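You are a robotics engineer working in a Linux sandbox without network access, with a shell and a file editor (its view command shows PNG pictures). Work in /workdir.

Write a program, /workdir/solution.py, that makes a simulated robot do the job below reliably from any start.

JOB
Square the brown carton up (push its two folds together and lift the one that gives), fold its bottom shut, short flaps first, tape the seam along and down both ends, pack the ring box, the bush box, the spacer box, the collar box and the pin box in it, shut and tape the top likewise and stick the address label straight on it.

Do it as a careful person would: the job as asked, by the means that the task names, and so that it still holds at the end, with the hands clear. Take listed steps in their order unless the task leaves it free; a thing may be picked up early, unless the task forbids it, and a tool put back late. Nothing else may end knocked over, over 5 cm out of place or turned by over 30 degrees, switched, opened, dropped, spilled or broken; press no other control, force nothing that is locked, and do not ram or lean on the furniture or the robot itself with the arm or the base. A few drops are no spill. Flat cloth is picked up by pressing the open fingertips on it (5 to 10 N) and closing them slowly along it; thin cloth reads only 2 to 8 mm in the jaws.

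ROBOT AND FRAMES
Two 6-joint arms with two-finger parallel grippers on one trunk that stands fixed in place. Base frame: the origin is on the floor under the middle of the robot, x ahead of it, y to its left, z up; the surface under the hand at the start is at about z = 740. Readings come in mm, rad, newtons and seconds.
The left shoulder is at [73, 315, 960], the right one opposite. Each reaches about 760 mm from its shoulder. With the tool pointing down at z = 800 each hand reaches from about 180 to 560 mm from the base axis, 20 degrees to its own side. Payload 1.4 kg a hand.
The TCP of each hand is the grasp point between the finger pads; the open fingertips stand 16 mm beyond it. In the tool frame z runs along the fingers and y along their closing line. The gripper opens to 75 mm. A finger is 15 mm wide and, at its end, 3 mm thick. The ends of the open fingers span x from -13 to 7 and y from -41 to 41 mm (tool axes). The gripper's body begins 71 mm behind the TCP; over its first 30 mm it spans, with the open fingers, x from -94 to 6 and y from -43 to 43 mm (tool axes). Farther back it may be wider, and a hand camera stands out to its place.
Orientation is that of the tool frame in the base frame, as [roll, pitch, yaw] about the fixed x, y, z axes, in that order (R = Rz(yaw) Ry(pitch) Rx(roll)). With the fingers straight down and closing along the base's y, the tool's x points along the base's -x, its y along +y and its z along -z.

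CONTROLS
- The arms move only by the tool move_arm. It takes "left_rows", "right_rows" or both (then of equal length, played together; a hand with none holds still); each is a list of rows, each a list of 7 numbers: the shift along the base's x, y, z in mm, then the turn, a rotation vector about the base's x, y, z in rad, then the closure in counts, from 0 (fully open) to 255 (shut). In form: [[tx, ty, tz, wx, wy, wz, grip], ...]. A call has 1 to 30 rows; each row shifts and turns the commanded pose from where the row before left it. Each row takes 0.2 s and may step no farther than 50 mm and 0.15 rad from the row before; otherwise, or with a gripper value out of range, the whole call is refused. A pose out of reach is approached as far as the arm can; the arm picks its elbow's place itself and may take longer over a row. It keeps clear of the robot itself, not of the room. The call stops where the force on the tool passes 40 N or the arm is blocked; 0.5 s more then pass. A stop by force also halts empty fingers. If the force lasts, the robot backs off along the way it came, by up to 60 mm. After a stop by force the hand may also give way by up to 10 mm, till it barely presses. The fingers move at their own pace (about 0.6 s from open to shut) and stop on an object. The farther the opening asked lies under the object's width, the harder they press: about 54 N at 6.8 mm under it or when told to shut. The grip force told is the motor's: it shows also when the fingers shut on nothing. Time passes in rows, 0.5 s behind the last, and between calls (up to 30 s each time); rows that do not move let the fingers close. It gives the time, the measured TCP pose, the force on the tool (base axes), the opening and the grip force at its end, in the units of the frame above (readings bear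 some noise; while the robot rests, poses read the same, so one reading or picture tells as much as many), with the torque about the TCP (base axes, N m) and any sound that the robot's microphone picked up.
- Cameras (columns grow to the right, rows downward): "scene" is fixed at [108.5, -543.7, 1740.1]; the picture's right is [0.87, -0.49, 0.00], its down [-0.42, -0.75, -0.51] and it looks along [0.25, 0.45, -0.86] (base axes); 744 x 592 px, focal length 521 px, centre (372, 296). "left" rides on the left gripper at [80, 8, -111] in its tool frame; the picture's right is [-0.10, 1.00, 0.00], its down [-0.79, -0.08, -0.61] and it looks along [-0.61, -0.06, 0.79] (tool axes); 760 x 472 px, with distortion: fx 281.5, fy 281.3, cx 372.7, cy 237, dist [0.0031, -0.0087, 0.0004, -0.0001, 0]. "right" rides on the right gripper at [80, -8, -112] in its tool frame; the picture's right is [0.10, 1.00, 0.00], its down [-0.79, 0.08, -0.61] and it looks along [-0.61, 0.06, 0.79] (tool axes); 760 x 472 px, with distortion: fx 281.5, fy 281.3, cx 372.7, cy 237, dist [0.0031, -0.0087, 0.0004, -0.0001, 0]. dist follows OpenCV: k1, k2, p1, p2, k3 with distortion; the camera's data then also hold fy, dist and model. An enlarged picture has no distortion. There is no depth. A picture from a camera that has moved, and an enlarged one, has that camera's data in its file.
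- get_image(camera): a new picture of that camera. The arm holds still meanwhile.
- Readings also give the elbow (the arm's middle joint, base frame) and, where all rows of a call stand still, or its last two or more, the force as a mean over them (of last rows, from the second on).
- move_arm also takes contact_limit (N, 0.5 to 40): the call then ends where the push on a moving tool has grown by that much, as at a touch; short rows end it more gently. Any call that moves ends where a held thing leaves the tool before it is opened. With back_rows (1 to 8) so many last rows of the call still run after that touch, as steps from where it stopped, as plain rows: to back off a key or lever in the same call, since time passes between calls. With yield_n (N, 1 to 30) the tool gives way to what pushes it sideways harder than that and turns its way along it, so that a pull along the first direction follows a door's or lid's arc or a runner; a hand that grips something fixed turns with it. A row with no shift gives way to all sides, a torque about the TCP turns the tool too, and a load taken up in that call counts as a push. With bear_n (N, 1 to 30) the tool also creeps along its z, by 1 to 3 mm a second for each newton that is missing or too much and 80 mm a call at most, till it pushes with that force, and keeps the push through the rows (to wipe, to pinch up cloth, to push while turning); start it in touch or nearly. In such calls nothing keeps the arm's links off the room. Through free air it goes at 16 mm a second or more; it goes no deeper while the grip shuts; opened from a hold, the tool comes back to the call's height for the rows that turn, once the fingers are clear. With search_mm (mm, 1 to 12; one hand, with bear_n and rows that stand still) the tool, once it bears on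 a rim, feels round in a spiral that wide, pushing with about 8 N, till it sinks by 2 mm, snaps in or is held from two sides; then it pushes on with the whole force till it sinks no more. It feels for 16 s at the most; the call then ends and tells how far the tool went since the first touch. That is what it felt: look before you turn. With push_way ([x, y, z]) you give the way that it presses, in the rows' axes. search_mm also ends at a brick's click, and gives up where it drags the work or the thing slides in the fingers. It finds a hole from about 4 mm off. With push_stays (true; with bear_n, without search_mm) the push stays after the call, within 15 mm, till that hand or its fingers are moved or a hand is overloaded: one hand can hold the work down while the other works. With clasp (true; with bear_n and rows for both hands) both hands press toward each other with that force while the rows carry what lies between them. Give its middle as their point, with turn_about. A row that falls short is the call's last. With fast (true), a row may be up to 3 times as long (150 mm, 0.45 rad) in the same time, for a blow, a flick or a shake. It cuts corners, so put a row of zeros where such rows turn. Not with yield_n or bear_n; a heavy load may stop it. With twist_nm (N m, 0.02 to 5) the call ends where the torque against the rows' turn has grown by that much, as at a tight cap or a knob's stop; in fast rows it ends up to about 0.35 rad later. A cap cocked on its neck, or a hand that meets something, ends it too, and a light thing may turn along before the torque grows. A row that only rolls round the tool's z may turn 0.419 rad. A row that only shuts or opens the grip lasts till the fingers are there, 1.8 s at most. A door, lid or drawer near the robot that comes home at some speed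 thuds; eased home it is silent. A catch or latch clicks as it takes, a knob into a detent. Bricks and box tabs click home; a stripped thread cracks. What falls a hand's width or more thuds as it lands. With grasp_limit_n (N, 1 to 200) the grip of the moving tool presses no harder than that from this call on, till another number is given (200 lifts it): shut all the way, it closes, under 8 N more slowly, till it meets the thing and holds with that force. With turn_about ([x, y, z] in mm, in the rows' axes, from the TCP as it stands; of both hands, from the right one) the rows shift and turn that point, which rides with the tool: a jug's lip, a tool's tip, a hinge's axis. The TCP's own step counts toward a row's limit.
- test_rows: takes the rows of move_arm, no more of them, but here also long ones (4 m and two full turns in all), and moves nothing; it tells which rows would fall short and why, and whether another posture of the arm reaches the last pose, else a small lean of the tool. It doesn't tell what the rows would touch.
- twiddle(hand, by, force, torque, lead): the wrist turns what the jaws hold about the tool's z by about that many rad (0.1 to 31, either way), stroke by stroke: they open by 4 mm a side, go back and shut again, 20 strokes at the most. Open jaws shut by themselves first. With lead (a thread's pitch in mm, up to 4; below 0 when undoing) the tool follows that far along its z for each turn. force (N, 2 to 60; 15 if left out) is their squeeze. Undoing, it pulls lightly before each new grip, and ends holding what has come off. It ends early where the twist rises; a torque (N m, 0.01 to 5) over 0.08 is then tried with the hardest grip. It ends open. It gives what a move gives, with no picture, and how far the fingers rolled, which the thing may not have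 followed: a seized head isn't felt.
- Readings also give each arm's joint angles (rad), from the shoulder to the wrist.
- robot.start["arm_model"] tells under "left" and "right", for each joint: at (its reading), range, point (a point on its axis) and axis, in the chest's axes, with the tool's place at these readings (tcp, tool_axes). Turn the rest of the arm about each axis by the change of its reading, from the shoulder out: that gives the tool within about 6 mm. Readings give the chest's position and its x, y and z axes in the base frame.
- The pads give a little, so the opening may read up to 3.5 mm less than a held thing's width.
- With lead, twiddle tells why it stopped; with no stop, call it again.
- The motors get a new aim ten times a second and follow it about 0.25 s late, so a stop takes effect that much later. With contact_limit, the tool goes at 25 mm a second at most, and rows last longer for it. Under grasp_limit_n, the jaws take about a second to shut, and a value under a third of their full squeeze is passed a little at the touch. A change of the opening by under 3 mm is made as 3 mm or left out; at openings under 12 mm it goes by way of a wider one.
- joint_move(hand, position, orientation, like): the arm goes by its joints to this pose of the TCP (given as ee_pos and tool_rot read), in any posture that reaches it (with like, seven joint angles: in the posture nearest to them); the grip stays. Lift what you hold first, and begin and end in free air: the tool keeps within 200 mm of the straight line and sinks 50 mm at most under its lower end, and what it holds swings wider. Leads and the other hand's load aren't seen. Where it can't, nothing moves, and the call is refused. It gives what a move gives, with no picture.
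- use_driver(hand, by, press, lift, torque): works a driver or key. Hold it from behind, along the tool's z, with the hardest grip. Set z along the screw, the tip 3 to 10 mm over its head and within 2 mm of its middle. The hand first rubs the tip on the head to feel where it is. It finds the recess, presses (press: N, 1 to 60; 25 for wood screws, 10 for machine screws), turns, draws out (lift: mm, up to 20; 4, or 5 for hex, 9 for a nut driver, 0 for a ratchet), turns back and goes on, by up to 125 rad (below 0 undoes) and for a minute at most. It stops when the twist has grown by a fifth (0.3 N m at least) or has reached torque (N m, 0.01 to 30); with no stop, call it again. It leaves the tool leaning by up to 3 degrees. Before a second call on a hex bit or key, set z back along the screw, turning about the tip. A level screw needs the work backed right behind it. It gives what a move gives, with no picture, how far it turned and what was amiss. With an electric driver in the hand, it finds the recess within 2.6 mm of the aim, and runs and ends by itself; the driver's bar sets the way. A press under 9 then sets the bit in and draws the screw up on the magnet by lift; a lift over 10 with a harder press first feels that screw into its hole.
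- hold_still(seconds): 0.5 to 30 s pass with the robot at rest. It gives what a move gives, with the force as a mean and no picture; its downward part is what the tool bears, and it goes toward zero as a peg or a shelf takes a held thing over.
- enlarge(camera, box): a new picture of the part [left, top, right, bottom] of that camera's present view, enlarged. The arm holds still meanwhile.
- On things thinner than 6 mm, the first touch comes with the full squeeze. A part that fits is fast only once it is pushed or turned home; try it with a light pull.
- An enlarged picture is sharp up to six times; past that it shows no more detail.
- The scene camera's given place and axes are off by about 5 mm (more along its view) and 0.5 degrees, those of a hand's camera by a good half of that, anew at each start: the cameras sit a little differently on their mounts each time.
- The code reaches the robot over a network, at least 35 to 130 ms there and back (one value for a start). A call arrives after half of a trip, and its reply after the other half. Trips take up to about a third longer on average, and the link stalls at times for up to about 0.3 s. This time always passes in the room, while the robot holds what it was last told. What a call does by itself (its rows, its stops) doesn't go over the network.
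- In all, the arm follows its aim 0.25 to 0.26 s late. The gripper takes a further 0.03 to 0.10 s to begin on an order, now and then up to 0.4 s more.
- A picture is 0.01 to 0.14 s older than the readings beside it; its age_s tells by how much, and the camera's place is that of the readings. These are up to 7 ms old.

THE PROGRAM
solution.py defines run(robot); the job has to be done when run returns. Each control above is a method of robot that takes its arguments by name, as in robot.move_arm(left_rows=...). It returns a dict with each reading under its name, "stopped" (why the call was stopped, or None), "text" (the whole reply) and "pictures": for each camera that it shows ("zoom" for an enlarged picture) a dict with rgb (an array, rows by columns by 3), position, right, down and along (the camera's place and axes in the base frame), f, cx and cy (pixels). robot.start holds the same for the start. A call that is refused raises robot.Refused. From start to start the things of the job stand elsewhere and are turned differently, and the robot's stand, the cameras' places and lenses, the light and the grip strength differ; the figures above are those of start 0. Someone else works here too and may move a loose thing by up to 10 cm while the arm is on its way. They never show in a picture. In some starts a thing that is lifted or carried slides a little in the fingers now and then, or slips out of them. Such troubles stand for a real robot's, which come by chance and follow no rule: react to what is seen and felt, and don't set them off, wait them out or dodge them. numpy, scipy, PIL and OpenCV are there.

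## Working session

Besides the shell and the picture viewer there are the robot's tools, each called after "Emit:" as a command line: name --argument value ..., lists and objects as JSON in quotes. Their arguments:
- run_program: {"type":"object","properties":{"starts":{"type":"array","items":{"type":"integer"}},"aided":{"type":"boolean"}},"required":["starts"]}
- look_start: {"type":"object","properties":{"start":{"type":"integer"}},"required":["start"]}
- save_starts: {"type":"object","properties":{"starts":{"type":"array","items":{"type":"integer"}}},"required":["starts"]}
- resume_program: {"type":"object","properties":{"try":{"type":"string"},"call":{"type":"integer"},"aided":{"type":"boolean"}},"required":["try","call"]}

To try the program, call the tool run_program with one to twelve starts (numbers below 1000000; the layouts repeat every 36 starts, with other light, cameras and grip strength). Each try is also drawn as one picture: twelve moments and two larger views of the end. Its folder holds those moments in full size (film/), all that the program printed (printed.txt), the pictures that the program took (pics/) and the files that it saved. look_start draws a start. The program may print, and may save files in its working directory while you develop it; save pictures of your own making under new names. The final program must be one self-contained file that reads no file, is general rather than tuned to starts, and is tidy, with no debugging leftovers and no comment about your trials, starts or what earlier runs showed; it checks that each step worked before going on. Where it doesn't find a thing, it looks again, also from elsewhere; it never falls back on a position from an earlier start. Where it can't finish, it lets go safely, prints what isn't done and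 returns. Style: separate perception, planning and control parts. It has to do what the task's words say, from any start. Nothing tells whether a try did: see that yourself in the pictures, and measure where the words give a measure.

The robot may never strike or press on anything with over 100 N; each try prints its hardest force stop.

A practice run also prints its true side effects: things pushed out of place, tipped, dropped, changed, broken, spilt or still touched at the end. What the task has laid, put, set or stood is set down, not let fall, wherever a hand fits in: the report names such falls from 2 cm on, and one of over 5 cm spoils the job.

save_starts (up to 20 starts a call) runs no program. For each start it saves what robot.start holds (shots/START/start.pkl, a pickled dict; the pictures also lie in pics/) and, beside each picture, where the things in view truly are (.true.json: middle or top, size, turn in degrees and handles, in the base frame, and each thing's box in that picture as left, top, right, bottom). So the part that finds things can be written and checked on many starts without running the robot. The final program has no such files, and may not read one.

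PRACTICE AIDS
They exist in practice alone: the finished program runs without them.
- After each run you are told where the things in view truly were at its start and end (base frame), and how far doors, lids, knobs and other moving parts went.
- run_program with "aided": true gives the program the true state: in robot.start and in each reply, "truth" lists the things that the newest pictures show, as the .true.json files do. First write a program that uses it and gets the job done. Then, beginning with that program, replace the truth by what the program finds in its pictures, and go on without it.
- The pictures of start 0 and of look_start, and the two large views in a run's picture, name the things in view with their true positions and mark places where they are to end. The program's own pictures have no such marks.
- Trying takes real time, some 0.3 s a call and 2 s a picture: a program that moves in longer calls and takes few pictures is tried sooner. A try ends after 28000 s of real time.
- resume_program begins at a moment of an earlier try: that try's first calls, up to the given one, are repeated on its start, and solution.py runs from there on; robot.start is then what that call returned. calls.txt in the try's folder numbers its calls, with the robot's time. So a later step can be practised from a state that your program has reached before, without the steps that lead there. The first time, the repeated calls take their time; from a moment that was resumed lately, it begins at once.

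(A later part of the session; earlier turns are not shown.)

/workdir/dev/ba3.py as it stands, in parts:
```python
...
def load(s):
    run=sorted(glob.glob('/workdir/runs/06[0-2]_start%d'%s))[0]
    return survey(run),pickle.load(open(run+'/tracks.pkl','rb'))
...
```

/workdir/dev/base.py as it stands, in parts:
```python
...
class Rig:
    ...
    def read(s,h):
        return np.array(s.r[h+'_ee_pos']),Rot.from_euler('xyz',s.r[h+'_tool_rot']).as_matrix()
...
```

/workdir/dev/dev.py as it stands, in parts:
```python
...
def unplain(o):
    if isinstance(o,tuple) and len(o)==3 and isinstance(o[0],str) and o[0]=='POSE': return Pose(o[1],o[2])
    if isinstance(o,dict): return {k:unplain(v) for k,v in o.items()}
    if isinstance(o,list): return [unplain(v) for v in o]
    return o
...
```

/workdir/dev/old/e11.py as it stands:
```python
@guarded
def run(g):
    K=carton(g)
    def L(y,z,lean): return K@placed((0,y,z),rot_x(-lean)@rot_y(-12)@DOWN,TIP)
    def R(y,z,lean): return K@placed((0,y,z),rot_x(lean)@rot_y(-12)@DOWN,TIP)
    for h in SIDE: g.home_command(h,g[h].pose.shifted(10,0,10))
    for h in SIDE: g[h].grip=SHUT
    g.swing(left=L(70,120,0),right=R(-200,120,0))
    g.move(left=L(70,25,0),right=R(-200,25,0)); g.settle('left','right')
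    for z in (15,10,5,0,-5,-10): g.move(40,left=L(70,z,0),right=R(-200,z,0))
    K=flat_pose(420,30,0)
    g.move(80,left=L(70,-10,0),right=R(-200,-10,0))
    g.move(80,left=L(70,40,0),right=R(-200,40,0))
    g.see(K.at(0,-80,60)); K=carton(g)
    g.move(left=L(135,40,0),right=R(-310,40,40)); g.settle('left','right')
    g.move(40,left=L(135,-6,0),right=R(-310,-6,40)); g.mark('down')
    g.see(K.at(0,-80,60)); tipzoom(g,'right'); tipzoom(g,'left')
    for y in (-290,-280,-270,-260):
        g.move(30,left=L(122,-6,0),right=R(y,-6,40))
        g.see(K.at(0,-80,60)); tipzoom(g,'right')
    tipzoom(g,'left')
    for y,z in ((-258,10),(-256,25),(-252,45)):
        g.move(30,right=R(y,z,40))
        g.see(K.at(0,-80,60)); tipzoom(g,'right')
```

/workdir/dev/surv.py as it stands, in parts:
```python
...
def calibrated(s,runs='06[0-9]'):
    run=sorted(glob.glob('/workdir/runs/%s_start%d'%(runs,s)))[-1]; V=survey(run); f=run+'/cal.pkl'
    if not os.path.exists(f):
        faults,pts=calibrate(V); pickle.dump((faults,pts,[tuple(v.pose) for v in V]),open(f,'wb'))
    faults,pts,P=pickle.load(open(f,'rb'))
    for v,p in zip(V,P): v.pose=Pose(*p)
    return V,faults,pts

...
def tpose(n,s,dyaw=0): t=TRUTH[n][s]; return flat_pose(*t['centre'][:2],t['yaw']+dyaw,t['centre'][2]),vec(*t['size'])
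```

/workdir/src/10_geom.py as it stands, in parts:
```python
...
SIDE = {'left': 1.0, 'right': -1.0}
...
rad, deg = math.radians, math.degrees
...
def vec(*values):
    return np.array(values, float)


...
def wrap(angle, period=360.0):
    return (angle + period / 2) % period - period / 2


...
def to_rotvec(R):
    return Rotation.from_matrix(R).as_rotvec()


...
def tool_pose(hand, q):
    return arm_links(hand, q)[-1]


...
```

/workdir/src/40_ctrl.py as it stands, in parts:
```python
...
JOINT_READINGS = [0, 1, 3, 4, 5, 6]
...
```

```bash
cd /workdir; cat src/30_plan.py src/32_carton_plan.py src/40_ctrl.py src/50_moves.py src/60_job.py
```

```text
# =============================================================================
# Planning: free space and ways through it
# =============================================================================

Body = namedtuple('Body', 'hand q gap carried')        # carried: solids in the tool frame


def body_points(body):
    return np.vstack([hand_points(body.gap)] + [solid.points(20.0) for solid in body.carried])


def body_solids(body):
    tool = tool_pose(body.hand, body.q)
    return arm_solids(body.hand, body.q, body.gap) + [solid._replace(pose=tool @ solid.pose) for solid in body.carried]


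def room_at(hand, q, on_tool, solids):
    """How far the arm is from the solids and the table."""
    points = arm_points(hand, q, on_tool)
    return min(clearance(points, solids), points[:, 2].min() - TABLE)


def margin(hand, poses):
    return min(solve_arm(hand, pose)[1] for pose in poses)


def joint_span(q0, q1):
    """Roughly how far any part of the arm moves between two postures (mm)."""
    return float(np.abs(q1 - q0) @ vec(8, 7, 6, 4, 3.5, 2.5))


def joint_line(q0, q1, step=30.0):
    count = int(joint_span(q0, q1) / step) + 1
    return [q0 + (q1 - q0) * (i + 1) / count for i in range(count)]


def plan_way(body, goal, solids, wanted=28.0):
    """Postures from the body's to the goal posture that keep clear of the solids, or None."""
    hand, start, on_tool = body.hand, body.q, body_points(body)
    ends = [(q, room_at(hand, q, on_tool, solids) - 2) for q in (start, goal)]

    def free(q):
        needed = min([wanted] + [room + 0.08 * joint_span(q, end) for end, room in ends])
        return room_at(hand, q, on_tool, solids) >= needed

    def passable(q0, q1):
        line = joint_line(q0, q1)
        return all(free(q) for q in line[2::5] + [q for i, q in enumerate(line) if i % 5 != 2])

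    if passable(start, goal):
        return [goal]
    dice = np.random.default_rng(0)
    trees = [[(start, [start])], [(goal, [goal])]]
    for attempt in range(900):
        grown, other = trees[attempt % 2], trees[1 - attempt % 2]
        spread = 0.4 + attempt / 150
        q = start + (goal - start) * dice.uniform(-0.1, 1.1) if attempt % 4 < 2 else grown[dice.integers(len(grown))][0]
        q = q + spread * (dice.normal(size=6) * vec(12, 14, 16, 18, 10, 10) - vec(0, 10, 0, 0, 0, 0))
        q = np.clip(q, np.maximum(LIMITS[:, 0] + 8, vec(-80, -25, 35, -90, 0, -120)), LIMITS[:, 1] - 8)
        near, trail = min(grown, key=lambda node: joint_span(node[0], q))
        if not free(q) or not passable(near, q):
            continue
        grown.append((q, trail + [q]))
        for end, rest in sorted(other, key=lambda node: joint_span(node[0], q))[:2]:
            if passable(q, end):
                way = trail + [q] + rest[::-1]
                return shortened(way[::-1] if attempt % 2 else way, passable)[1:]
    return None


def shortened(way, passable):
    """The way with its corners cut wherever that is passable."""
    for _ in range(2):
        way = [q for a, b in zip(way, way[1:]) for q in (a, (a + b) / 2)] + way[-1:]
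        out, i = way[:1], 0
        while i < len(way) - 1:
            i = next(j for j in range(len(way) - 1, i, -1) if j == i + 1 or passable(way[i], way[j]))
            out.append(way[i])
        way = out[::-1]
    return way


# =============================================================================
# Planning: how the hands work the carton
# =============================================================================

CLASP_GAP = 64.0


def clasp_pose(hand, spot, pitch, slant):
    """Both fingertips on an end wall at spot (x, z), in the carton's frame.

    The fingers slant toward the way that pitch names; with a slant above 0 their flat side faces the wall."""
    side = SIDE[hand]
    along = vec(cos(pitch), 0, -sin(pitch))
    fingers = cos(slant) * vec(0, -side, 0) + sin(slant) * along
    return placed((spot[0], side * (LENGTH / 2 + 3), spot[1]), axes(fingers, -along), (5 if slant > 0 else -8, 0, 16))


def off_wall(hand, clasp, distance):
    return clasp.shifted(0, SIDE[hand] * distance, 0)


def best_clasp(hand, carton, path, spot, solids):
    """The clasp that has most room all along the carton's path, and that room."""
    own, on_tool = carton.at(ORIGIN).solids(), hand_points(CLASP_GAP)
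    options = []
    for pitch, slant in product(range(-180, 180, 10), (-25, -15, 20, 30, 40, 48)):
        clasp = clasp_pose(hand, spot, pitch, slant)
        away = off_wall(hand, clasp, 28)
        poses = [path[0] @ away, path[-1] @ away] + [frame @ clasp for frame in path]
        if margin(hand, poses[:2]) > 0:
            options.append((min(margin(hand, poses), 25 - abs(slant - 25) / 10), clasp, poses))
    best = (-1e3, None)
    for score, clasp, poses in sorted(options, key=lambda option: -option[0]):
        if score > best[0]:
            score = min([score, clearance(clasp.at(PALM), own)]
                        + [room_at(hand, solve_arm(hand, pose)[0], on_tool, solids) for pose in poses])
            best = max(best, (score, clasp), key=lambda option: option[0])
    return best[1], best[0]


def slide_path(carton, goal):
    return [carton.pose.toward(goal, share) for share in np.linspace(0, 1, 5)]


def tumble_path(carton, goal):
    """A quarter turn forward about the carton's length, just clear of the table, that ends at goal (x, y, yaw)."""
    start = flat_pose(carton.pose.p[0], carton.pose.p[1], heading(carton.pose))
    tilt = start.R.T @ carton.pose.R
    path = []
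    for angle in np.linspace(0, 90, 10):
        level = start.toward(flat_pose(*goal), angle / 90)
        path.append(carton.at(Pose(level.p, level.R @ rot_y(angle) @ tilt)).rested().pose.shifted(0, 0, 13))
    return [carton.pose] + path + [path[-1].shifted(0, 0, -13)]


def heading(pose):
    """The yaw of a carton whose y is level."""
    return deg(math.atan2(-pose.R[0, 1], pose.R[1, 1]))


def gun_over(seam, u, z, lean):
    """The gun with its roller at (u, z) in the seam's frame and its handle leaning toward +u."""
    x, y = vec(-sin(lean), 0, -cos(lean)), vec(-cos(lean), 0, sin(lean))
    return seam @ placed((u, 0, z), np.column_stack([x, y, np.cross(x, y)]), ROLLER)


def roof_pose(seam, u, z):
    """The open left hand astride the seam."""
    return seam @ placed((u, 0, z), axes((-sin(48), 0, -cos(48)), (1, 0, 0)), (3, 0, 16))


def best_prop(seam, solids):
    """Where the left fingertips can press on the carton with most room from the solids."""
    on_tool, best = hand_points(10), (-1e3, None)
    for u, w, yaw, lean, roll in product((-30, 0, 30), (-30, 0, 30), (-45, -30, -15), (28, 36, 44), (-80, -50, 0)):
        pose = placed(seam.at(u, w, 0), rot_z(yaw) @ rot_y(-lean) @ DOWN @ rot_z(roll), TIP)
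        q, spare = solve_arm('left', pose)
        if 2 * spare > best[0]:
            room = min(2 * spare, clearance(arm_points('left', q, on_tool), solids), 50) - lean / 4 - abs(w) / 10
            best = max(best, (room, pose), key=lambda option: option[0])
    return best[1]

# =============================================================================
# Control: soft arms with friction
# =============================================================================

JOINT_READINGS = [0, 1, 3, 4, 5, 6]
JOINT_STIFFNESS = vec(80, 80, 80, 10, 10, 10)             # N m per rad
JOINT_DRAG = vec(0.33, 0.27, 0.35, 0.50, 0.72, 0.75)      # degrees that friction holds a joint back ...
DRAG_BY_LOAD = vec(0.09, 0.095, 0.09, 0.33, 0.33, 0.33)   # ... and more for each N m that it bears
JOINT_SAG = vec(0.05, -0.08, -0.28, 0.1, 0, 0)
JOINT_FLEX = vec(0.05, 0.055, 0.03, 0.21, 0.3, 0.3)       # degrees for each N m that the readings do not show
BACKLASH = vec(0.18, 0.05, 0.05, 0.04, 0.11, 0.06)
LINK_WEIGHTS = ((11.8, (0, 0, 132)), (9.8, (130, 0, 50)), (4.4, (70, 0, 40)), (3.9, (30, 0, 0)), (7.4, (-40, 0, -80)))
ROW_TIME, ROW_SHIFT, ROW_TURN, CALL_ROWS = 0.2, 48.0, 8.3, 30
OPEN, SHUT, FULL_GAP = 0, 255, 75.0


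def closure(gap):
    return int(round(np.clip(SHUT * (1 - gap / FULL_GAP), OPEN, SHUT)))


def wrench(pose, force, tool_point):
    """Force and torque about the TCP for a force that the tool exerts at one of its points."""
    return np.r_[force, np.cross(pose.R @ np.asarray(tool_point, float), force) / 1000]


def weight_torques(hand, q):
    """What the arm's own weight asks of the shoulder, elbow and wrist."""
    links = arm_links(hand, q)
    way = links[0].R[:, 0] * cos(q[1]) + links[0].R[:, 2] * sin(q[1])
    torques = np.zeros(6)
    for j in range(3):
        torques[j + 1] = -sum(weight * (link.at(middle) - links[j].p) @ way
                              for link, (weight, middle) in list(zip(links, LINK_WEIGHTS))[j:]) / 1000
    return torques


class Arm:
    """One arm's state: where it is wanted, what was sent and what it reads."""

    def __init__(self, hand, reply):
        self.hand = hand
        self.fault = np.zeros(12)       # true less read: joint angles, the camera's place and its turn
        self.lead = np.zeros(6)         # added to the command to overcome friction
        self.torque = np.zeros(6)       # what the joints are asked to exert on the world
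        self.load = None                # weight and its middle (tool frame) of what is carried
        self.carried = []               # its shape (tool frame)
        self.grip = OPEN
        self.take(reply)
        self.forget_command()

    def take(self, reply):
        self.read = np.degrees(np.array(reply[self.hand + '_joint angles'])[JOINT_READINGS])
        self.opening = float(reply[self.hand + '_finger_gap'])
        self.force = np.array(reply[self.hand + '_force'], float)

    def forget_command(self):
        """Take the arm's present place as its command, as after a stop."""
        self.lead, self.torque = np.zeros(6), np.zeros(6)
        self.aim = self.pose
        self.sent, self.homed = tool_pose(self.hand, self.read), False

    def bend(self, q):
        return -JOINT_FLEX * (weight_torques(self.hand, q) + self.torque) - BACKLASH * np.clip(self.lead / 0.3, -1, 1)

    @property
    def q(self):
        return self.read + self.fault[:6] + self.bend(self.read)

    @property
    def pose(self):
        return tool_pose(self.hand, self.q)

    @property
    def body(self):
        return Body(self.hand, solve_arm(self.hand, self.aim)[0], self.opening, self.carried)

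    @property
    def miss(self):
        """Joint angles still missing to the aim."""
        return solve_arm(self.hand, self.aim)[0] - self.q

    def drag(self, q):
        return JOINT_DRAG + DRAG_BY_LOAD * np.abs(weight_torques(self.hand, q) + self.torque)

    def command(self, q):
        q = q - self.fault[:6] - self.bend(q) + JOINT_SAG + self.lead + np.degrees(self.torque / JOINT_STIFFNESS)
        return tool_pose(self.hand, np.clip(q, LIMITS[:, 0] + 0.3, LIMITS[:, 1] - 0.3))

    def commands(self, path, push):
        """Poses to send so that the tool truly follows path while exerting push(pose)."""
        before = solve_arm(self.hand, self.aim)[0]
        before -= np.clip(self.miss, -0.6, 0.6)
        torque, out = self.torque, []
        for i, pose in enumerate(path):
            q = solve_arm(self.hand, pose)[0]
            asked = push(pose) if push else np.zeros(6)
            if self.load:
                asked = asked + wrench(pose, self.load[0] * UP, self.load[1])
            share = min(1.0, (i + 1) / min(3, len(path)))
            self.torque = torque + share * (jacobian(self.hand, q).T @ asked - torque)
            drag = 0.95 * self.drag(q)
            self.lead = np.clip(self.lead + 5 * (q - before), -drag, drag)
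            out.append(self.command(q))
            before = q
        self.aim = path[-1]
        return out

    def nudges(self):
        """Poses to send that ease each joint up to its aim."""
        q, miss = solve_arm(self.hand, self.aim)[0], self.miss
        drag, way = self.drag(q), np.sign(miss)
        short = way * self.lead > 0.7 * drag
        lead = np.where(short, self.lead + 0.9 * miss, 0.85 * drag * way)
        lead = np.clip(np.where(np.abs(miss) > 0.15, lead, self.lead), -3.5, 3.5)
        start, out = self.lead, []
        for share in (0.55, 0.8, 0.93, 1.0):
            self.lead = start + share * (lead - start)
            out.append(self.command(q))
        return out


def timed(routes, speed, turn_speed):
    """Sample the hands' routes (equally many waypoints each) once a row, easing in and out."""
    count = len(next(iter(routes.values())))
    spans = []
    for i in range(count - 1):
        gaps = [route[i].gap(route[i + 1]) for route in routes.values()]
        spans.append(max(1e-6, max(max(d / speed, a / turn_speed) for d, a in gaps)))
    marks = np.r_[0, np.cumsum(spans)]
    rows = int(math.ceil(marks[-1] / ROW_TIME + 1.2))
    weights = np.ones(rows)
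    weights[0], weights[-1] = 0.6, 0.3
    if rows > 3:
        weights[-2] = 0.7
    places = np.interp(np.cumsum(weights) / weights.sum() * marks[-1], marks, np.arange(count))
    paths = {}
    for hand, route in routes.items():
        index = np.minimum(places.astype(int), count - 2)
        paths[hand] = [route[i].toward(route[i + 1], s - i) for i, s in zip(index, places)]
    return paths


class Rig:
    """Both arms and the cameras."""

    def __init__(self, robot):
        self.robot = robot
        self.arms = {hand: Arm(hand, robot.start) for hand in SIDE}
        self.stopped, self.heard = None, ''

    def __getitem__(self, hand):
        return self.arms[hand]

    def call(self, name, **arguments):
        reply = getattr(self.robot, name)(**arguments)
        if 'left_joint angles' in reply:
            for arm in self.arms.values():
                arm.take(reply)
        text = reply.get('text') or ''
        self.heard += ''.join(line for line in text.split('\n') if line.startswith('heard'))
        self.stopped = reply.get('stopped') or ('out of reach' if 'out of reach' in text else None)
        return reply

    def send(self, commands, **options):
        """Play the commanded poses; too long steps are split. False if the robot stopped early."""
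        rows, self.heard = {hand: [] for hand in commands}, ''
        for step in zip(*commands.values()):
            gaps = [self[hand].sent.gap(pose) for hand, pose in zip(commands, step)]
            parts = max(1, int(math.ceil(max(max(d / ROW_SHIFT, a / ROW_TURN) for d, a in gaps))))
            for hand, pose in zip(commands, step):
                arm = self[hand]
                row = np.r_[pose.p - arm.sent.p, to_rotvec(pose.R @ arm.sent.R.T)] / parts
                rows[hand] += [[float(v) for v in row] + [int(arm.grip)]] * parts
                arm.sent = pose
        total = len(next(iter(rows.values())))
        for first in range(0, total, CALL_ROWS):
            self.call('move_arm', **{hand + '_rows': part[first:first + CALL_ROWS] for hand, part in rows.items()},
                      **options)
            if self.stopped:
                for hand in commands:
                    self[hand].forget_command()
                return False
        return True

    def move(self, speed=150.0, turn=32.0, push=None, rest=0, **routes):
        """Move along straight lines through the given waypoints, hands in step."""
        routes = {hand: [route] if isinstance(route, Pose) else list(route) for hand, route in routes.items()}
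        longest = max(len(route) for route in routes.values())
        routes = {hand: [self[hand].aim] + route + route[-1:] * (longest - len(route))
                  for hand, route in routes.items()}
        paths = timed(routes, speed, turn)
        return self.send({hand: self[hand].commands(path + path[-1:] * rest, (push or {}).get(hand))
                          for hand, path in paths.items()})

    def swing(self, speed=210.0, turn=42.0, **ways):
        """Move through the given postures along straight lines in joint space."""
        routes = {}
        for hand, way in ways.items():
            way = np.array([self[hand].body.q] + list(way))
            marks = np.cumsum([0] + [joint_span(a, b) + 1e-6 for a, b in zip(way, way[1:])])
            places = np.linspace(0, marks[-1], 41)[1:]
            postures = np.column_stack([np.interp(places, marks, angles) for angles in way.T])
            routes[hand] = [tool_pose(hand, q) for q in postures]
        return self.move(speed, turn, **routes)

    def settle(self, *hands, within=1.5, tries=2):
        """Nudge free hands until they read where they are wanted."""
        for _ in range(tries):
            gaps = {hand: self[hand].aim.gap(self[hand].pose) for hand in hands}
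            commands = {hand: self[hand].nudges() for hand, (distance, angle) in gaps.items()
                        if distance > within or angle > within / 2}
            if not commands or not self.send(commands):
                break

    def jaws(self, rows=1, limit=None, **gaps):
        """Set the openings (mm) while the arms stand still."""
        for hand, gap in gaps.items():
            self[hand].grip = closure(gap)
        options = {} if limit is None else {'grasp_limit_n': limit}
        return self.send({hand: [self[hand].sent] * rows for hand in gaps}, **options)

    def look(self, *hands):
        """The views of the hands' cameras once the arms have come to rest."""
        self.send({hand: [self[hand].sent] for hand in hands})
        views = []
        for hand in hands:
            arm = self[hand]
            view = View(hand, self.call('get_image', camera=hand)['pictures'][hand], arm.read, arm.bend(arm.read))
            view.pose = camera_pose(view, arm.fault)
            views.append(view)
        return views

    def home(self, hand):
        """Make a small move by the joints, after which the robot's command is known exactly."""
        arm = self[hand]
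        q = np.clip(arm.read - vec(0, 0, 0, 2, 0, 0), LIMITS[:, 0] + 5, LIMITS[:, 1] - 5)
        sent = tool_pose(hand, q)
        try:
            self.call('joint_move', hand=hand, position=[float(v) for v in sent.p],
                      orientation=[float(v) for v in Rotation.from_matrix(sent.R).as_euler('xyz')],
                      like=[float(v) for v in np.radians(np.insert(q, 2, 0.0))])
        except self.robot.Refused:
            return
        arm.forget_command()
        if not self.stopped:
            arm.sent, arm.homed = sent, True


# =============================================================================
# Control: moves that know the room
# =============================================================================

def pressing(force, tool_point=TIP):
    return lambda pose: wrench(pose, force, tool_point)


class Mover:
    """Moves the arms among the things on the table."""

    def __init__(self, rig, world):
        self.rig, self.world = rig, world

    def around(self, hand, *left_out):
        """What a hand has to keep clear of."""
        return self.world.solids(*left_out) + body_solids(self.rig[OTHER[hand]].body)

    def travel(self, **goals):
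        """Take free hands to their goals by ways that touch nothing."""
        rig = self.rig
        postures = {hand: solve_arm(hand, goal)[0] for hand, goal in goals.items()}
        ways = {hand: plan_way(rig[hand].body, q, self.around(hand)) for hand, q in postures.items()}
        if len(ways) == 2 and all(ways.values()) and self.keep_apart(ways):
            return self.check(rig.swing(**ways))
        for count, hand in enumerate(sorted(ways, key=lambda hand: ways[hand] is None)):
            way = plan_way(rig[hand].body, postures[hand], self.around(hand)) if count else ways[hand]
            way = way or plan_way(rig[hand].body, postures[hand], self.around(hand), 10.0)
            if not way:
                raise Trouble('no free way for the %s hand' % hand)
            self.check(rig.swing(**{hand: way}))

    def keep_apart(self, ways):
        """Whether the arms stay apart if they go their ways at once."""
        lines = {}
        for hand, way in ways.items():
            body = self.rig[hand].body
            lines[hand] = [body._replace(q=q) for a, b in zip([body.q] + way, way) for q in joint_line(a, b)]
        on_tool = body_points(lines['left'][0])
        for share in np.linspace(0, 0.999, 14):
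            left, right = (lines[hand][int(share * len(lines[hand]))] for hand in SIDE)
            if clearance(arm_points('left', left.q, on_tool), body_solids(right)) < 35:
                return False
        return True

    def move(self, *arguments, **routes):
        self.check(self.rig.move(*arguments, **routes))

    def check(self, went_through):
        if not went_through:
            raise Stopped(self.rig.stopped)

    def carry(self, path, spot, squeeze=9.0):
        """Clasp the carton's end walls between the hands and take it along the path."""
        rig, carton = self.rig, self.world.carton
        clasps = {}
        for hand in SIDE:
            clasps[hand], room = best_clasp(hand, carton, path, spot, self.world.solids('carton'))
            if room < -3:
                raise Trouble('the %s hand cannot clasp the carton' % hand)

        def both(*frames, off=0.0):
            return {hand: [frame @ off_wall(hand, clasp, off) for frame in frames] for hand, clasp in clasps.items()}

        def squeezing(hand):
            inward = clasps[hand].R.T @ vec(0, -SIDE[hand] * squeeze, 0)
            return lambda pose: wrench(pose, pose.R @ inward + 0.6 * UP, TIP)

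        push = {hand: squeezing(hand) for hand in SIDE}
        rig.jaws(left=CLASP_GAP, right=CLASP_GAP)
        self.travel(**{hand: poses[0] for hand, poses in both(path[0], off=28).items()})
        self.move(60, **both(path[0], off=7))
        rig.settle(*SIDE)
        self.move(30, push=push, rest=2, **both(path[0]))
        self.move(85, 25, push=push, **both(*path[1:-1]))
        self.move(35, 20, push=push, **both(path[-1]))
        self.world.carton = carton.at(path[-1])
        self.move(30, rest=1, **both(path[-1], off=3))
        self.move(80, **both(path[-1], off=28))


# =============================================================================
# The job, step by step
# =============================================================================

TAPE_GRASP = Pose(vec(45, 0, 0), rot_z(180) @ DOWN)       # the right hand in the gun's frame
TAB, WALL = 54.0, LENGTH / 2 + 2.7 + ROLLER_RADIUS        # the roller's way down an end wall, and its u there
START_LEAN, END_LEAN = -15.0, 62.0


class Taper:
    """Runs the tape gun over the carton: up the right end, along the seam and down the left end."""

    def __init__(self, mover, grasp):
        self.mover, self.rig, self.grasp = mover, mover.rig, grasp
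        self.seam = mover.world.carton.seam
        self.prop, self.weight = None, 0.0      # the left hand's pose on the carton and its push

    @property
    def roller(self):
        return self.seam.local((self.rig['right'].pose @ self.grasp.inverse()).at(ROLLER))

    def hand(self, u, z, lean):
        return gun_over(self.seam, u, z, lean) @ self.grasp

    def roll(self, *places, push=(0, 0), speed=35, rest=0):
        """Move the roller through places (u, z, lean), pushing along u and z. Gives what was heard."""
        routes = {'right': [self.hand(*place) for place in places]}
        pushes = {'right': pressing(self.seam.R @ vec(push[0], 0, push[1]), self.grasp.inverse().at(ROLLER))}
        if self.prop:
            routes['left'] = self.prop
            pushes['left'] = pressing(self.seam.R @ vec(-0.4 * push[0], 0, -self.weight))
        self.mover.move(speed, push=pushes, rest=rest, **routes)
        return self.rig.heard

    def anchor(self, axis, expected):
        """Shift the seam's frame to where the roller feels the carton."""
        self.seam = self.seam.shifted(self.seam.R[:, axis] * (self.roller[axis] - expected))
```

```bash
cd /workdir; cat dev/dev.py dev/build.py dev/lib.py dev/e11.py; ls shots | head -50; ls runs | tail -30
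```

```text
# ---------------- dev only
import pickle, base64, os, sys
np.set_printoptions(precision=1, suppress=True, linewidth=200)
KNOWN={6:([0.14,0.95,-0.28,-0.25,-0.52,-1.55],[-0.34,0.66,0.22,-0.6,0,-3.18]),13:([0.49,0.29,-0.11,1.12,0.37,1.68],[-0.87,0,0.13,1.19,-1.94,-1.8])}
def plain(o):
    if isinstance(o,Pose): return ('POSE',o.p,o.R)
    if isinstance(o,(Block,Drum)): return [plain(v) for v in o]
    if isinstance(o,dict): return {k:plain(v) for k,v in o.items()}
    if isinstance(o,list): return [plain(v) for v in o]
    return o
def unplain(o):
    if isinstance(o,tuple) and len(o)==3 and isinstance(o[0],str) and o[0]=='POSE': return Pose(o[1],o[2])
    if isinstance(o,dict): return {k:unplain(v) for k,v in o.items()}
    if isinstance(o,list): return [unplain(v) for v in o]
    return o
class Dev(Rig):
    def __init__(s,robot,start=None,say=False):
        Rig.__init__(s,robot); s.n=0; s.T={}; s.log={}; s.mem={}; s.say=say; s.t=0; s.calls=[]
        s.scene={k:v for k,v in (robot.start.get('pictures') or {}).get('scene',{}).items() if k!='rgb'}
        if RESUME:
            st=unplain(pickle.loads(base64.b64decode(RESUME)))
            for h in SIDE:
                s[h].__dict__.update(st['arms'][h])
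            s.n=st['n']; s.T=st['T']; s.mem=st['mem']; s.scene=st['scene']
            for h in SIDE: s[h].carried=[(Block if len(c)==2 else Drum)(*c) for c in s[h].carried]
        elif start in KNOWN:
            for h,o in zip(SIDE,KNOWN[start]): s[h].fault=np.r_[o,np.zeros(6)]; s[h].forget_command()
        for t in robot.start.get('truth') or []: s.T[t['name']]=t
    def call(s,name,**a):
        r=Rig.call(s,name,**a); s.n+=1; s.t=r.get('time_s',s.t)
        for t in r.get('truth') or []: s.T[t['name']]=t
        s.calls.append((s.n,name,{k:v for k,v in r.items() if k!='pictures'}))
        for l in (r.get('text') or '').split('\n'):
            if 'out of reach' in l or 'sound' in l.lower() or 'heard' in l or 'microphone' in l: print('  !!',s.n,l[:200])
        if r.get('stopped'): print('  !! stopped',s.n,r['stopped'])
        return r
    def mark(s,what=''):
        s.log[s.n]=pickle.dumps(plain(dict(arms={h:dict(s[h].__dict__) for h in SIDE},n=s.n,T=s.T,mem=s.mem,scene=s.scene)))
        if what: print('== mark',s.n,what,'t',s.t)
    def save(s): s.mark(); pickle.dump((s.log,s.calls),open('log.pkl','wb'))
    def send(s,commands,**o):
        ok=Rig.send(s,commands,**o); s.mark()
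        if s.say:
            for h in commands:
                a=s[h]; print(s.n,h[0].upper(),a.pose.p,'e',a.pose.p-a.aim.p,'dq',-a.miss,'g%.0f'%a.opening)
        return ok
    def move(s,speed=150.0,turn=32.0,push=None,rest=0,**routes):
        for h,r in routes.items():
            for p in ([r] if isinstance(r,Pose) else r):
                q,m=solve_arm(h,p)
                if m<1: print('  !! reach',h,p.p,q,round(m,1)); break
        return Rig.move(s,speed,turn,push,rest,**routes)
    def look(s,*hands):
        n=s.n; V=Rig.look(s,*hands)
        for v in V: s.mem.setdefault('views',[]).append((v.hand,v.read,s[v.hand].lead.copy()))
        s.mark(); return V
    def shot(s,cam='scene'):
        r=s.call('get_image',camera=cam)['pictures'][cam]; s.mark(); return r
    def zoom(s,X,rr):
        p=s.scene; d=np.array(X,float)-p['position']; z=d@p['along']; u=p['cx']+p['f']*(d@p['right'])/z; v=p['cy']+p['f']*(d@p['down'])/z; h=rr*p['f']/z
        W,H=744,592
        r=s.call('enlarge',camera='scene',box=[int(max(0,u-h*W/H)),int(max(0,v-h)),int(min(W,u+h*W/H)),int(min(H,v+h))])['pictures']['zoom']; s.mark(); return r
    def see(s,X,rr=260):
        s.T={k:v for k,v in s.T.items() if 'now' not in v}; s.zoom(X,rr); s.angles()
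    def angles(s):
        c=s.T.get('brown carton',{})
        short=lambda k: ''.join(w[0] for w in k.split()[2:4])
        print('   #%d'%s.n,' '.join('%s=%.0f'%(short(k),t['now']) for k,t in sorted(s.T.items(),key=lambda a:a[0].split()[3:4]+a[0].split()[2:3]) if 'now' in t),c.get('centre'),c.get('size'),c.get('yaw'),c.get('tilt'))
def guarded(f):
    def run(robot):
        import traceback
        g=Dev(robot,START)
        try: f(g)
        except Exception: traceback.print_exc(file=sys.stdout)
        g.save()
    return run
def tipzoom(g,h,w=110): 
    g.call('enlarge',camera=h,box=[372-w,200-int(w*.62),372+w,200+int(w*.62)]); g.mark()
def force(*F): return lambda pose: np.r_[vec(*F),0,0,0]

def gun_pose(g):
    t=g.T['red tape gun']; return flat_pose(*t['centre'][:2],t['yaw'],t['centre'][2])@Pose(vec(-93,-17.5,0),np.eye(3))
def look_pose(at,frm,h='left',roll=0):
    d=unit(vec(*at)-vec(*frm)); R=axes(d,-UP if abs(d[2])<0.95 else vec(-1,0,0))@rot_z(roll)@rot_y(17)
    return placed(frm,R,(80,0,-111))
def flat_frame(g):
    t=g.T['brown carton']; return flat_pose(t['centre'][0],t['centre'][1],t['yaw']+90)
def opened(g): return max([abs(t['now']-(180 if 'back' in k else 0)) for k,t in g.T.items() if 'wall' in k] or [0])
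class TW:
    """world from truth"""
    def __init__(s,g,carton=None): s.g=g; s.carton=carton; s.held=set()
    def things(s):
        g=s.g; S={}
        for k,t in g.T.items():
            if k.endswith('box'): S[k]=[Block(flat_pose(*t['centre'][:2],t['yaw'],t['centre'][2]),vec(*t['size'])/2)]
        if 'red tape gun' in g.T: S['gun']=gun_solids(gun_pose(g))
        if 'address label' in g.T and 'feeder' not in g.mem:
            t=g.T['address label']; g.mem['feeder']=flat_pose(*t['centre'][:2],t['yaw']+90)
        if 'feeder' in g.mem: S['feeder']=[block(g.mem['feeder'],(-57,-60,0),(90,60,76))]
        if s.carton: S['carton']=s.carton.solids()
        return S
    def solids(s,*out): return STAND+[x for k,v in s.things().items() if k not in out and k not in s.held for x in v]
def true_carton(g,upper,lower,sgn):
    t=g.T['brown carton']; Y=flat_pose(*t['centre'][:2],t['yaw']+90)
    return Carton(Y@Pose(vec(87*sgn,0,0),np.eye(3)),upper,lower).rested()
import sys,glob,pickle,base64
# build.py exp.py start [run call]
exp=sys.argv[1]; start=int(sys.argv[2]); res=''
if len(sys.argv)>3:
    d=glob.glob('/workdir/runs/%s*'%sys.argv[3]); d=[x for x in d if x.endswith('start%d'%start)] or d
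    log,_=pickle.load(open(d[0]+'/log.pkl','rb')); res=base64.b64encode(log[int(sys.argv[4])]).decode(); print(d[0])
src=''.join(open(f).read() for f in sorted(glob.glob('/workdir/src/*.py')))
src+='\nSTART=%d\nRESUME=%r\n'%(start,res)+open('/workdir/dev/dev.py').read()
for e in exp.split(','): src+=open('/workdir/dev/%s.py'%e).read()
open('/workdir/solution.py','w').write(src); compile(src,'solution.py','exec')
import glob
for _f in sorted(glob.glob('/workdir/src/*.py')): exec(compile(open(_f).read(),_f,'exec'))
START=None;RESUME=''
exec(open('/workdir/dev/dev.py').read())
SURVEY=[(35,7,84,76,86,-18),(30,-14,129,9,114,-64),(21,-10,103,49,81,-11),(10,5,135,-35,75,100),(-7,18,82,74,122,98),(2,11,72,75,91,2),(2,-2,100,80,90,-2),(4,23,70,78,58,-77),
(-8,33,59,71,83,-58),(-20,2,130,-15,55,-100),(-45,20,68,74,75,-97),(-46,6,100,70,45,-64),(-29,11,76,73,85,-14),(-38,3,96,78,90,-20),(-39,-16,125,27,43,41)]
class Unknown:
    def solids(s,*a): return STAND+[block(ORIGIN,(170,-900,700),(1000,900,880)),block(ORIGIN,(630,-700,700),(1000,700,1030))]
@guarded
def run(g):
    M=Mover(g,Unknown())
    for h in SIDE: g.home(h)
    for a,b in zip(SURVEY,SURVEY[::-1]):
        M.travel(left=tool_pose('left',vec(*a)),right=tool_pose('right',vec(*b))); g.look(*SIDE)
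0
1
10
11
12
13
14
15
16
17
18
19
2
20
21
22
23
24
25
26
27
28
29
3
30
31
32
33
34
35
4
5
6
7
8
9
054_start6
055_start6
056_start6
057_start6
058_start6
059_start6
060_start0
060_start1
060_start10
060_start11
060_start2
060_start3
060_start4
060_start5
060_start6
060_start7
060_start8
060_start9
061_start12
061_start13
061_start14
061_start15
061_start16
061_start17
061_start18
061_start19
061_start20
061_start21
061_start22
061_start23
```

```bash
cd /workdir; cat > dev/t17.py <<'E'
exec(open('/workdir/dev/surv.py').read())
for s in (0,12,13,14,17,18):
    d=pickle.load(open('shots/%d/start.pkl'%s,'rb'))
    if s==0: print(d.keys()); print(d['arm_model']['left'])
    print(s,d['chest position'],d['chest axes'])
    for h in SIDE:
        q=np.degrees(np.array(d[h+'_joint angles'])[JOINT_READINGS]); P=tool_pose(h,q)
        print('  ',h,P.p-vec(*d[h+'_ee_pos']),np.degrees(to_rotvec(P.R@Rotation.from_euler('xyz',d[h+'_tool_rot']).as_matrix().T)))
E
python3 dev/t17.py; cat dev/ba5.py | head -80
```

```text
dict_keys(['stopped', 'text', 'time_s', 'left_ee_pos', 'left_tool_rot', 'left_force', 'left_moment', 'left_finger_gap', 'left_grasp_force', 'left_joint angles', 'left_elbow', 'right_ee_pos', 'right_tool_rot', 'right_force', 'right_moment', 'right_finger_gap', 'right_grasp_force', 'right_joint angles', 'right_elbow', 'chest position', 'chest axes', 'pictures', 'arm_model'])
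{'at': [-0.88244, 0.3824, 0.0, 1.45281, 1.29364, 1.57673, -0.87162], 'range': [[-2.58309, 3.01942], [-1.53589, 2.05949], [0.0, 0.0], [0.03491, 3.05433], [-1.53589, 1.53589], [0.03491, 3.10669], [-2.05949, 2.05949]], 'point': [[60.0, 300.0, -40.9], [72.7, 315.4, 0.0], [72.7, 315.4, 0.0], [135.3, 391.5, 244.9], [295.5, 586.3, 238.8], [321.2, 617.5, 165.3], [296.2, 587.5, 129.5]], 'axis': [[0.0, 0.0, -1.0], [-0.7723, 0.6352, 0.0], [0.0, 0.0, 0.0], [-0.7723, 0.6352, 0.0], [-0.7723, 0.6352, 0.0], [0.6352, 0.7723, 0.0126], [-0.0034, -0.0136, 0.9999]], 'slides': [False, False, False, False, False, False, False], 'tcp': [252.6, 588.8, -1.6], 'tool_axes': [[-0.9999, -0.011, -0.0035], [-0.011, 0.9999, 0.0135], [0.0034, 0.0136, -0.9999]]}
0 [-0.0, 0.1, 960.1] [[1.0, 0.0, 0.0], [0.0, 1.0, 0.0], [0.0, 0.0, 1.0]]
   left [0.1 0.3 0.3] [ 0.1 -0.1  0.1]
   right [-0.   0.3  0.1] [-0. -0.  0.]
12 [-0.0, -0.0, 960.0] [[1.0, 0.0, 0.0], [0.0, 1.0, 0.0], [0.0, 0.0, 1.0]]
   left [ 0.2  0.1 -0.3] [-0.  0.  0.]
   right [-0.2  0.3  0.4] [ 0.1  0.  -0. ]
13 [-0.2, 0.0, 959.9] [[1.0, 0.0, 0.0], [0.0, 1.0, 0.0], [0.0, 0.0, 1.0]]
   left [-0.  0.  0.] [-0.  0. -0.]
   right [ 0.4 -0.3 -0.3] [ 0.  -0.  -0.1]
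14 [-0.2, -0.1, 960.1] [[1.0, 0.0, 0.0], [0.0, 1.0, 0.0], [0.0, 0.0, 1.0]]
   left [ 0.1 -0.2  0.3] [-0.  -0.1 -0. ]
   right [ 0.1 -0.3  0. ] [-0.1 -0.1 -0.1]
17 [0.2, 0.1, 960.1] [[1.0, 0.0, 0.0], [0.0, 1.0, 0.0], [0.0, 0.0, 1.0]]
   left [-0.  -0.2 -0.5] [-0.1 -0.  -0.1]
   right [-0.1  0.2  0.1] [ 0.1 -0.   0.1]
18 [0.1, -0.0, 959.9] [[1.0, 0.0, 0.0], [0.0, 1.0, 0.0], [0.0, 0.0, 1.0]]
   left [0.  0.1 0.1] [ 0.  0. -0.]
   right [ 0.2 -0.1 -0.3] [ 0.  -0.  -0.1]
__name__='x'; exec(open('/workdir/dev/ba3.py').read())
D=pickle.load(open('/workdir/dev/ba4.pkl','rb'))
def torq(h,q):
    t=weight_torques(h,q); T=tool_pose(h,q); w=jacobian(h,q).T@wrench(T,7.4*UP,(-40,0,-80)); t[4:]=w[4:]; return t
def feats(d,i,kind):
    h,q,lead,m,cm=d['views'][i]; Jv=d['G'][6*i:6*i+6,(0 if h=='left' else 12):][:,:12]; Jq=Jv[:,:6]; t=torq(h,q)
    if kind=='flex': return (Jq*t)[:,1:]
    if kind=='gsign': return (Jq*np.tanh(t/0.05))[:,3:]
    if kind=='lead': return Jq*np.clip(lead/0.3,-1,1)
    if kind=='gain': return Jq*(q-vec(0,0,90,45,90,0))/57.3
    if kind=='given':
        e=twist(Pose(*cm),Pose(*m)); return np.c_[Jv[:,6:9]@e[:3],Jv[:,9:]@np.degrees(e[3:])]
    if kind=='cos': return Jq*np.cos(np.radians(q-vec(0,0,90,45,90,0)))
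def evid(shared,sq,own=()):
    tot=0;NN=0;bb=0
    for d in D:
        n=len(d['views']); G=d['G']; sig=np.r_[np.tile(np.r_[[1,1,1,2,2,3],[2.5]*3,[.3]*3],2),np.tile(sq,n)]; x0=d['x']
        for kind,sg in own:
            for hh in SIDE:
                F=np.vstack([feats(d,i,kind)*(d['views'][i][0]==hh) for i in range(n)]); G=np.c_[G,F]; sig=np.r_[sig,np.ones(F.shape[1])*sg]; x0=np.r_[x0,np.zeros(F.shape[1])]
        F=np.vstack([np.hstack([feats(d,i,k) for k in shared]+[np.zeros((6,1))]) for i in range(n)])
        H=d['H']; d0=-G@x0; g=d['g']+H@d0; c=0.5*d0@H@d0+d['g']@d0
        N=G.T@H@G+np.diag(1/sig**2); Ni=np.linalg.inv(N); K=H@G@Ni@G.T
        tot+=c-0.5*g@G@Ni@G.T@g+0.5*np.linalg.slogdet(N)[1]+np.log(sig).sum()
        NN=NN+F.T@(H-K@H)@F; bb=bb+F.T@(g-K@g)
    NN=NN+np.eye(len(bb))*1; b=-np.linalg.solve(NN,bb)
    return tot+0.5*bb@b,b[:-1],np.sqrt(np.diag(np.linalg.inv(NN)))[:-1]
if sys.argv[-1]=='a':
  for sh in ([],['flex'],['gsign'],['lead'],['gain'],['given'],['flex','gsign','lead','given']):
    for sq in (0.1,0.15): 
        e,b,sd=evid(sh,np.ones(6)*sq); print(sh,sq,'%.0f'%e,b)
  print(sd)
```

```bash
cd /workdir; cat > dev/t18.py <<'E'
exec(open('/workdir/dev/surv.py').read())
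np.set_printoptions(precision=2)
for s in (12,13,14,16,17,18,19,21,22,23):
    V,f,pts=calibrated(s); R=unplain(pickle.load(open('view/found%d.pkl'%s,'rb')))
    A=[];B=[];dy=[]
    for n in list(BOXES)+['F']:
        T=tpose('address label' if n=='F' else n,s,90)[0]; A.append(R[n].p[:2]); B.append(T.p[:2]); dy.append(wrap(R[n].yaw-T.yaw,180))
    A=np.array(A);B=np.array(B); a=A[:,0]+1j*A[:,1]; b=B[:,0]+1j*B[:,1]
    m=np.linalg.lstsq(np.c_[b,np.ones(len(b))],a,rcond=None)[0]; r=a-np.c_[b,np.ones(len(b))]@m
    z=pts[(abs(pts[:,2]-740)<12)][:,2]
    print(s,'scale %.4f rot %.2f shift at (60,0): %s'%(abs(m[0]),deg(np.angle(m[0])),np.round(m[0]*60+m[1]-60,1)),'res',np.abs(r).round(1),'dyaw %.2f'%np.mean(dy),'tablez',len(z),np.median(z).round(1))
    print('    ',f['left'],f['right'])
E
python3 dev/t18.py
```

```text
12 scale 0.9923 rot 0.88 shift at (60,0): (-3.1+1.4j) res [2.6 1.5 1.6 0.9 1.6 5.5] dyaw 1.93 tablez 102 736.5
     [-1.25  0.41  0.23  0.36 -1.86 -2.07  0.35  0.68 -0.78  0.03  0.02  0.01] [ 0.81 -0.    0.7  -2.46 -0.5   0.54 -1.34  0.67  1.54  0.04  0.   -0.01]
13 scale 0.9961 rot -0.11 shift at (60,0): (-9.4-0.1j) res [0.5 1.5 2.  1.  1.1 1.2] dyaw -0.07 tablez 103 738.9
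     [ 0.39  0.11  0.3   0.84  0.47  1.42  3.87  1.05 -4.34  0.22  0.04 -0.03] [-0.64  0.12  0.4   0.85 -1.73 -1.57 -1.34  0.02 -1.14 -0.05 -0.04 -0.01]
14 scale 0.9933 rot 1.24 shift at (60,0): (-3-0.2j) res [0.5 0.4 0.3 0.5 0.1 0.3] dyaw 1.12 tablez 83 743.0
     [-1.56 -0.45  0.12  2.35 -1.16  2.8   0.52 -1.5  -5.31 -0.05 -0.1   0.01] [ 1.47 -0.42 -0.29 -0.74  0.66  3.42 -3.53 -0.41 -3.04  0.08 -0.24  0.04]
16 scale 0.9979 rot 1.45 shift at (60,0): (-4.3-1.8j) res [0.6 1.5 2.4 1.1 1.1 0.8] dyaw 1.20 tablez 86 737.8
     [-1.35  0.41 -0.05  1.92 -0.96 -2.16 -1.14  1.49  3.37 -0.3  -0.03 -0.01] [ 1.85  0.13 -0.45 -1.53  1.58  0.74 -2.84  5.36  1.11 -0.19 -0.02 -0.09]
17 scale 0.9957 rot 0.32 shift at (60,0): (11.8+4.8j) res [0.6 0.9 0.1 0.3 0.5 1.6] dyaw 0.03 tablez 76 739.8
     [-0.07 -0.48  0.36 -3.35  1.18 -0.87 -0.72 -1.52 -0.69  0.06  0.12  0.03] [ 0.51 -0.23 -0.14 -3.36 -0.63  0.95 -2.83  1.49  3.38 -0.   -0.07 -0.01]
18 scale 0.9972 rot -0.46 shift at (60,0): (-11+1j) res [0.8 1.5 1.4 0.3 0.7 0.8] dyaw -0.78 tablez 76 740.6
     [ 0.64 -0.04 -0.19  1.7   0.13 -2.51 -1.31 -0.68 -1.84 -0.02 -0.03  0.03] [ 0.64 -0.37  0.75  1.45  2.31  2.25  2.73  0.63  0.58  0.08  0.11  0.  ]
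19 scale 0.9921 rot -0.81 shift at (60,0): (-5.6+0.8j) res [1.1 1.1 0.6 0.3 0.7 2.1] dyaw -0.80 tablez 78 738.5
     [ 0.73 -0.22  0.25 -0.17 -0.92  1.6   1.31  2.22  0.21  0.09 -0.14 -0.05] [-1.06 -0.09  0.73  1.45 -0.91  0.19 -1.57 -0.52  1.14  0.05  0.09  0.01]
21 scale 0.9925 rot 2.02 shift at (60,0): (1.7-2.2j) res [0.9 1.  0.6 1.2 0.6 2.7] dyaw 1.66 tablez 104 736.5
     [-2.64  0.06  0.21  1.39 -1.81  3.71  3.4  -0.35 -3.17 -0.23  0.09 -0.02] [ 1.8  -0.37  0.33 -3.67 -0.75 -1.27 -0.14 -1.26 -0.8  -0.04  0.14  0.01]
22 scale 0.9962 rot 1.81 shift at (60,0): (-7.7-4.2j) res [0.5 0.5 0.4 0.1 0.1 0.5] dyaw 1.64 tablez 50 741.3
     [-2.24 -0.14  0.53  3.23 -2.17  1.89 -2.95 -3.78  1.56  0.23 -0.33  0.05] [ 3.13 -0.13 -0.57 -0.32  4.32  4.75 -2.1   1.28 -3.63 -0.17 -0.05  0.02]
23 scale 1.0037 rot -0.74 shift at (60,0): (-9.6-1.8j) res [1.2 1.7 1.2 0.8 0.8 0.9] dyaw -1.36 tablez 44 740.9
     [ 1.36 -0.33 -0.03  0.43  1.38  1.25  0.24 -0.66 -2.34 -0.13  0.33  0.  ] [ 0.17  0.06 -0.3   2.8   2.02 -4.28  2.42  0.83  5.3   0.09 -0.21 -0.05]
```

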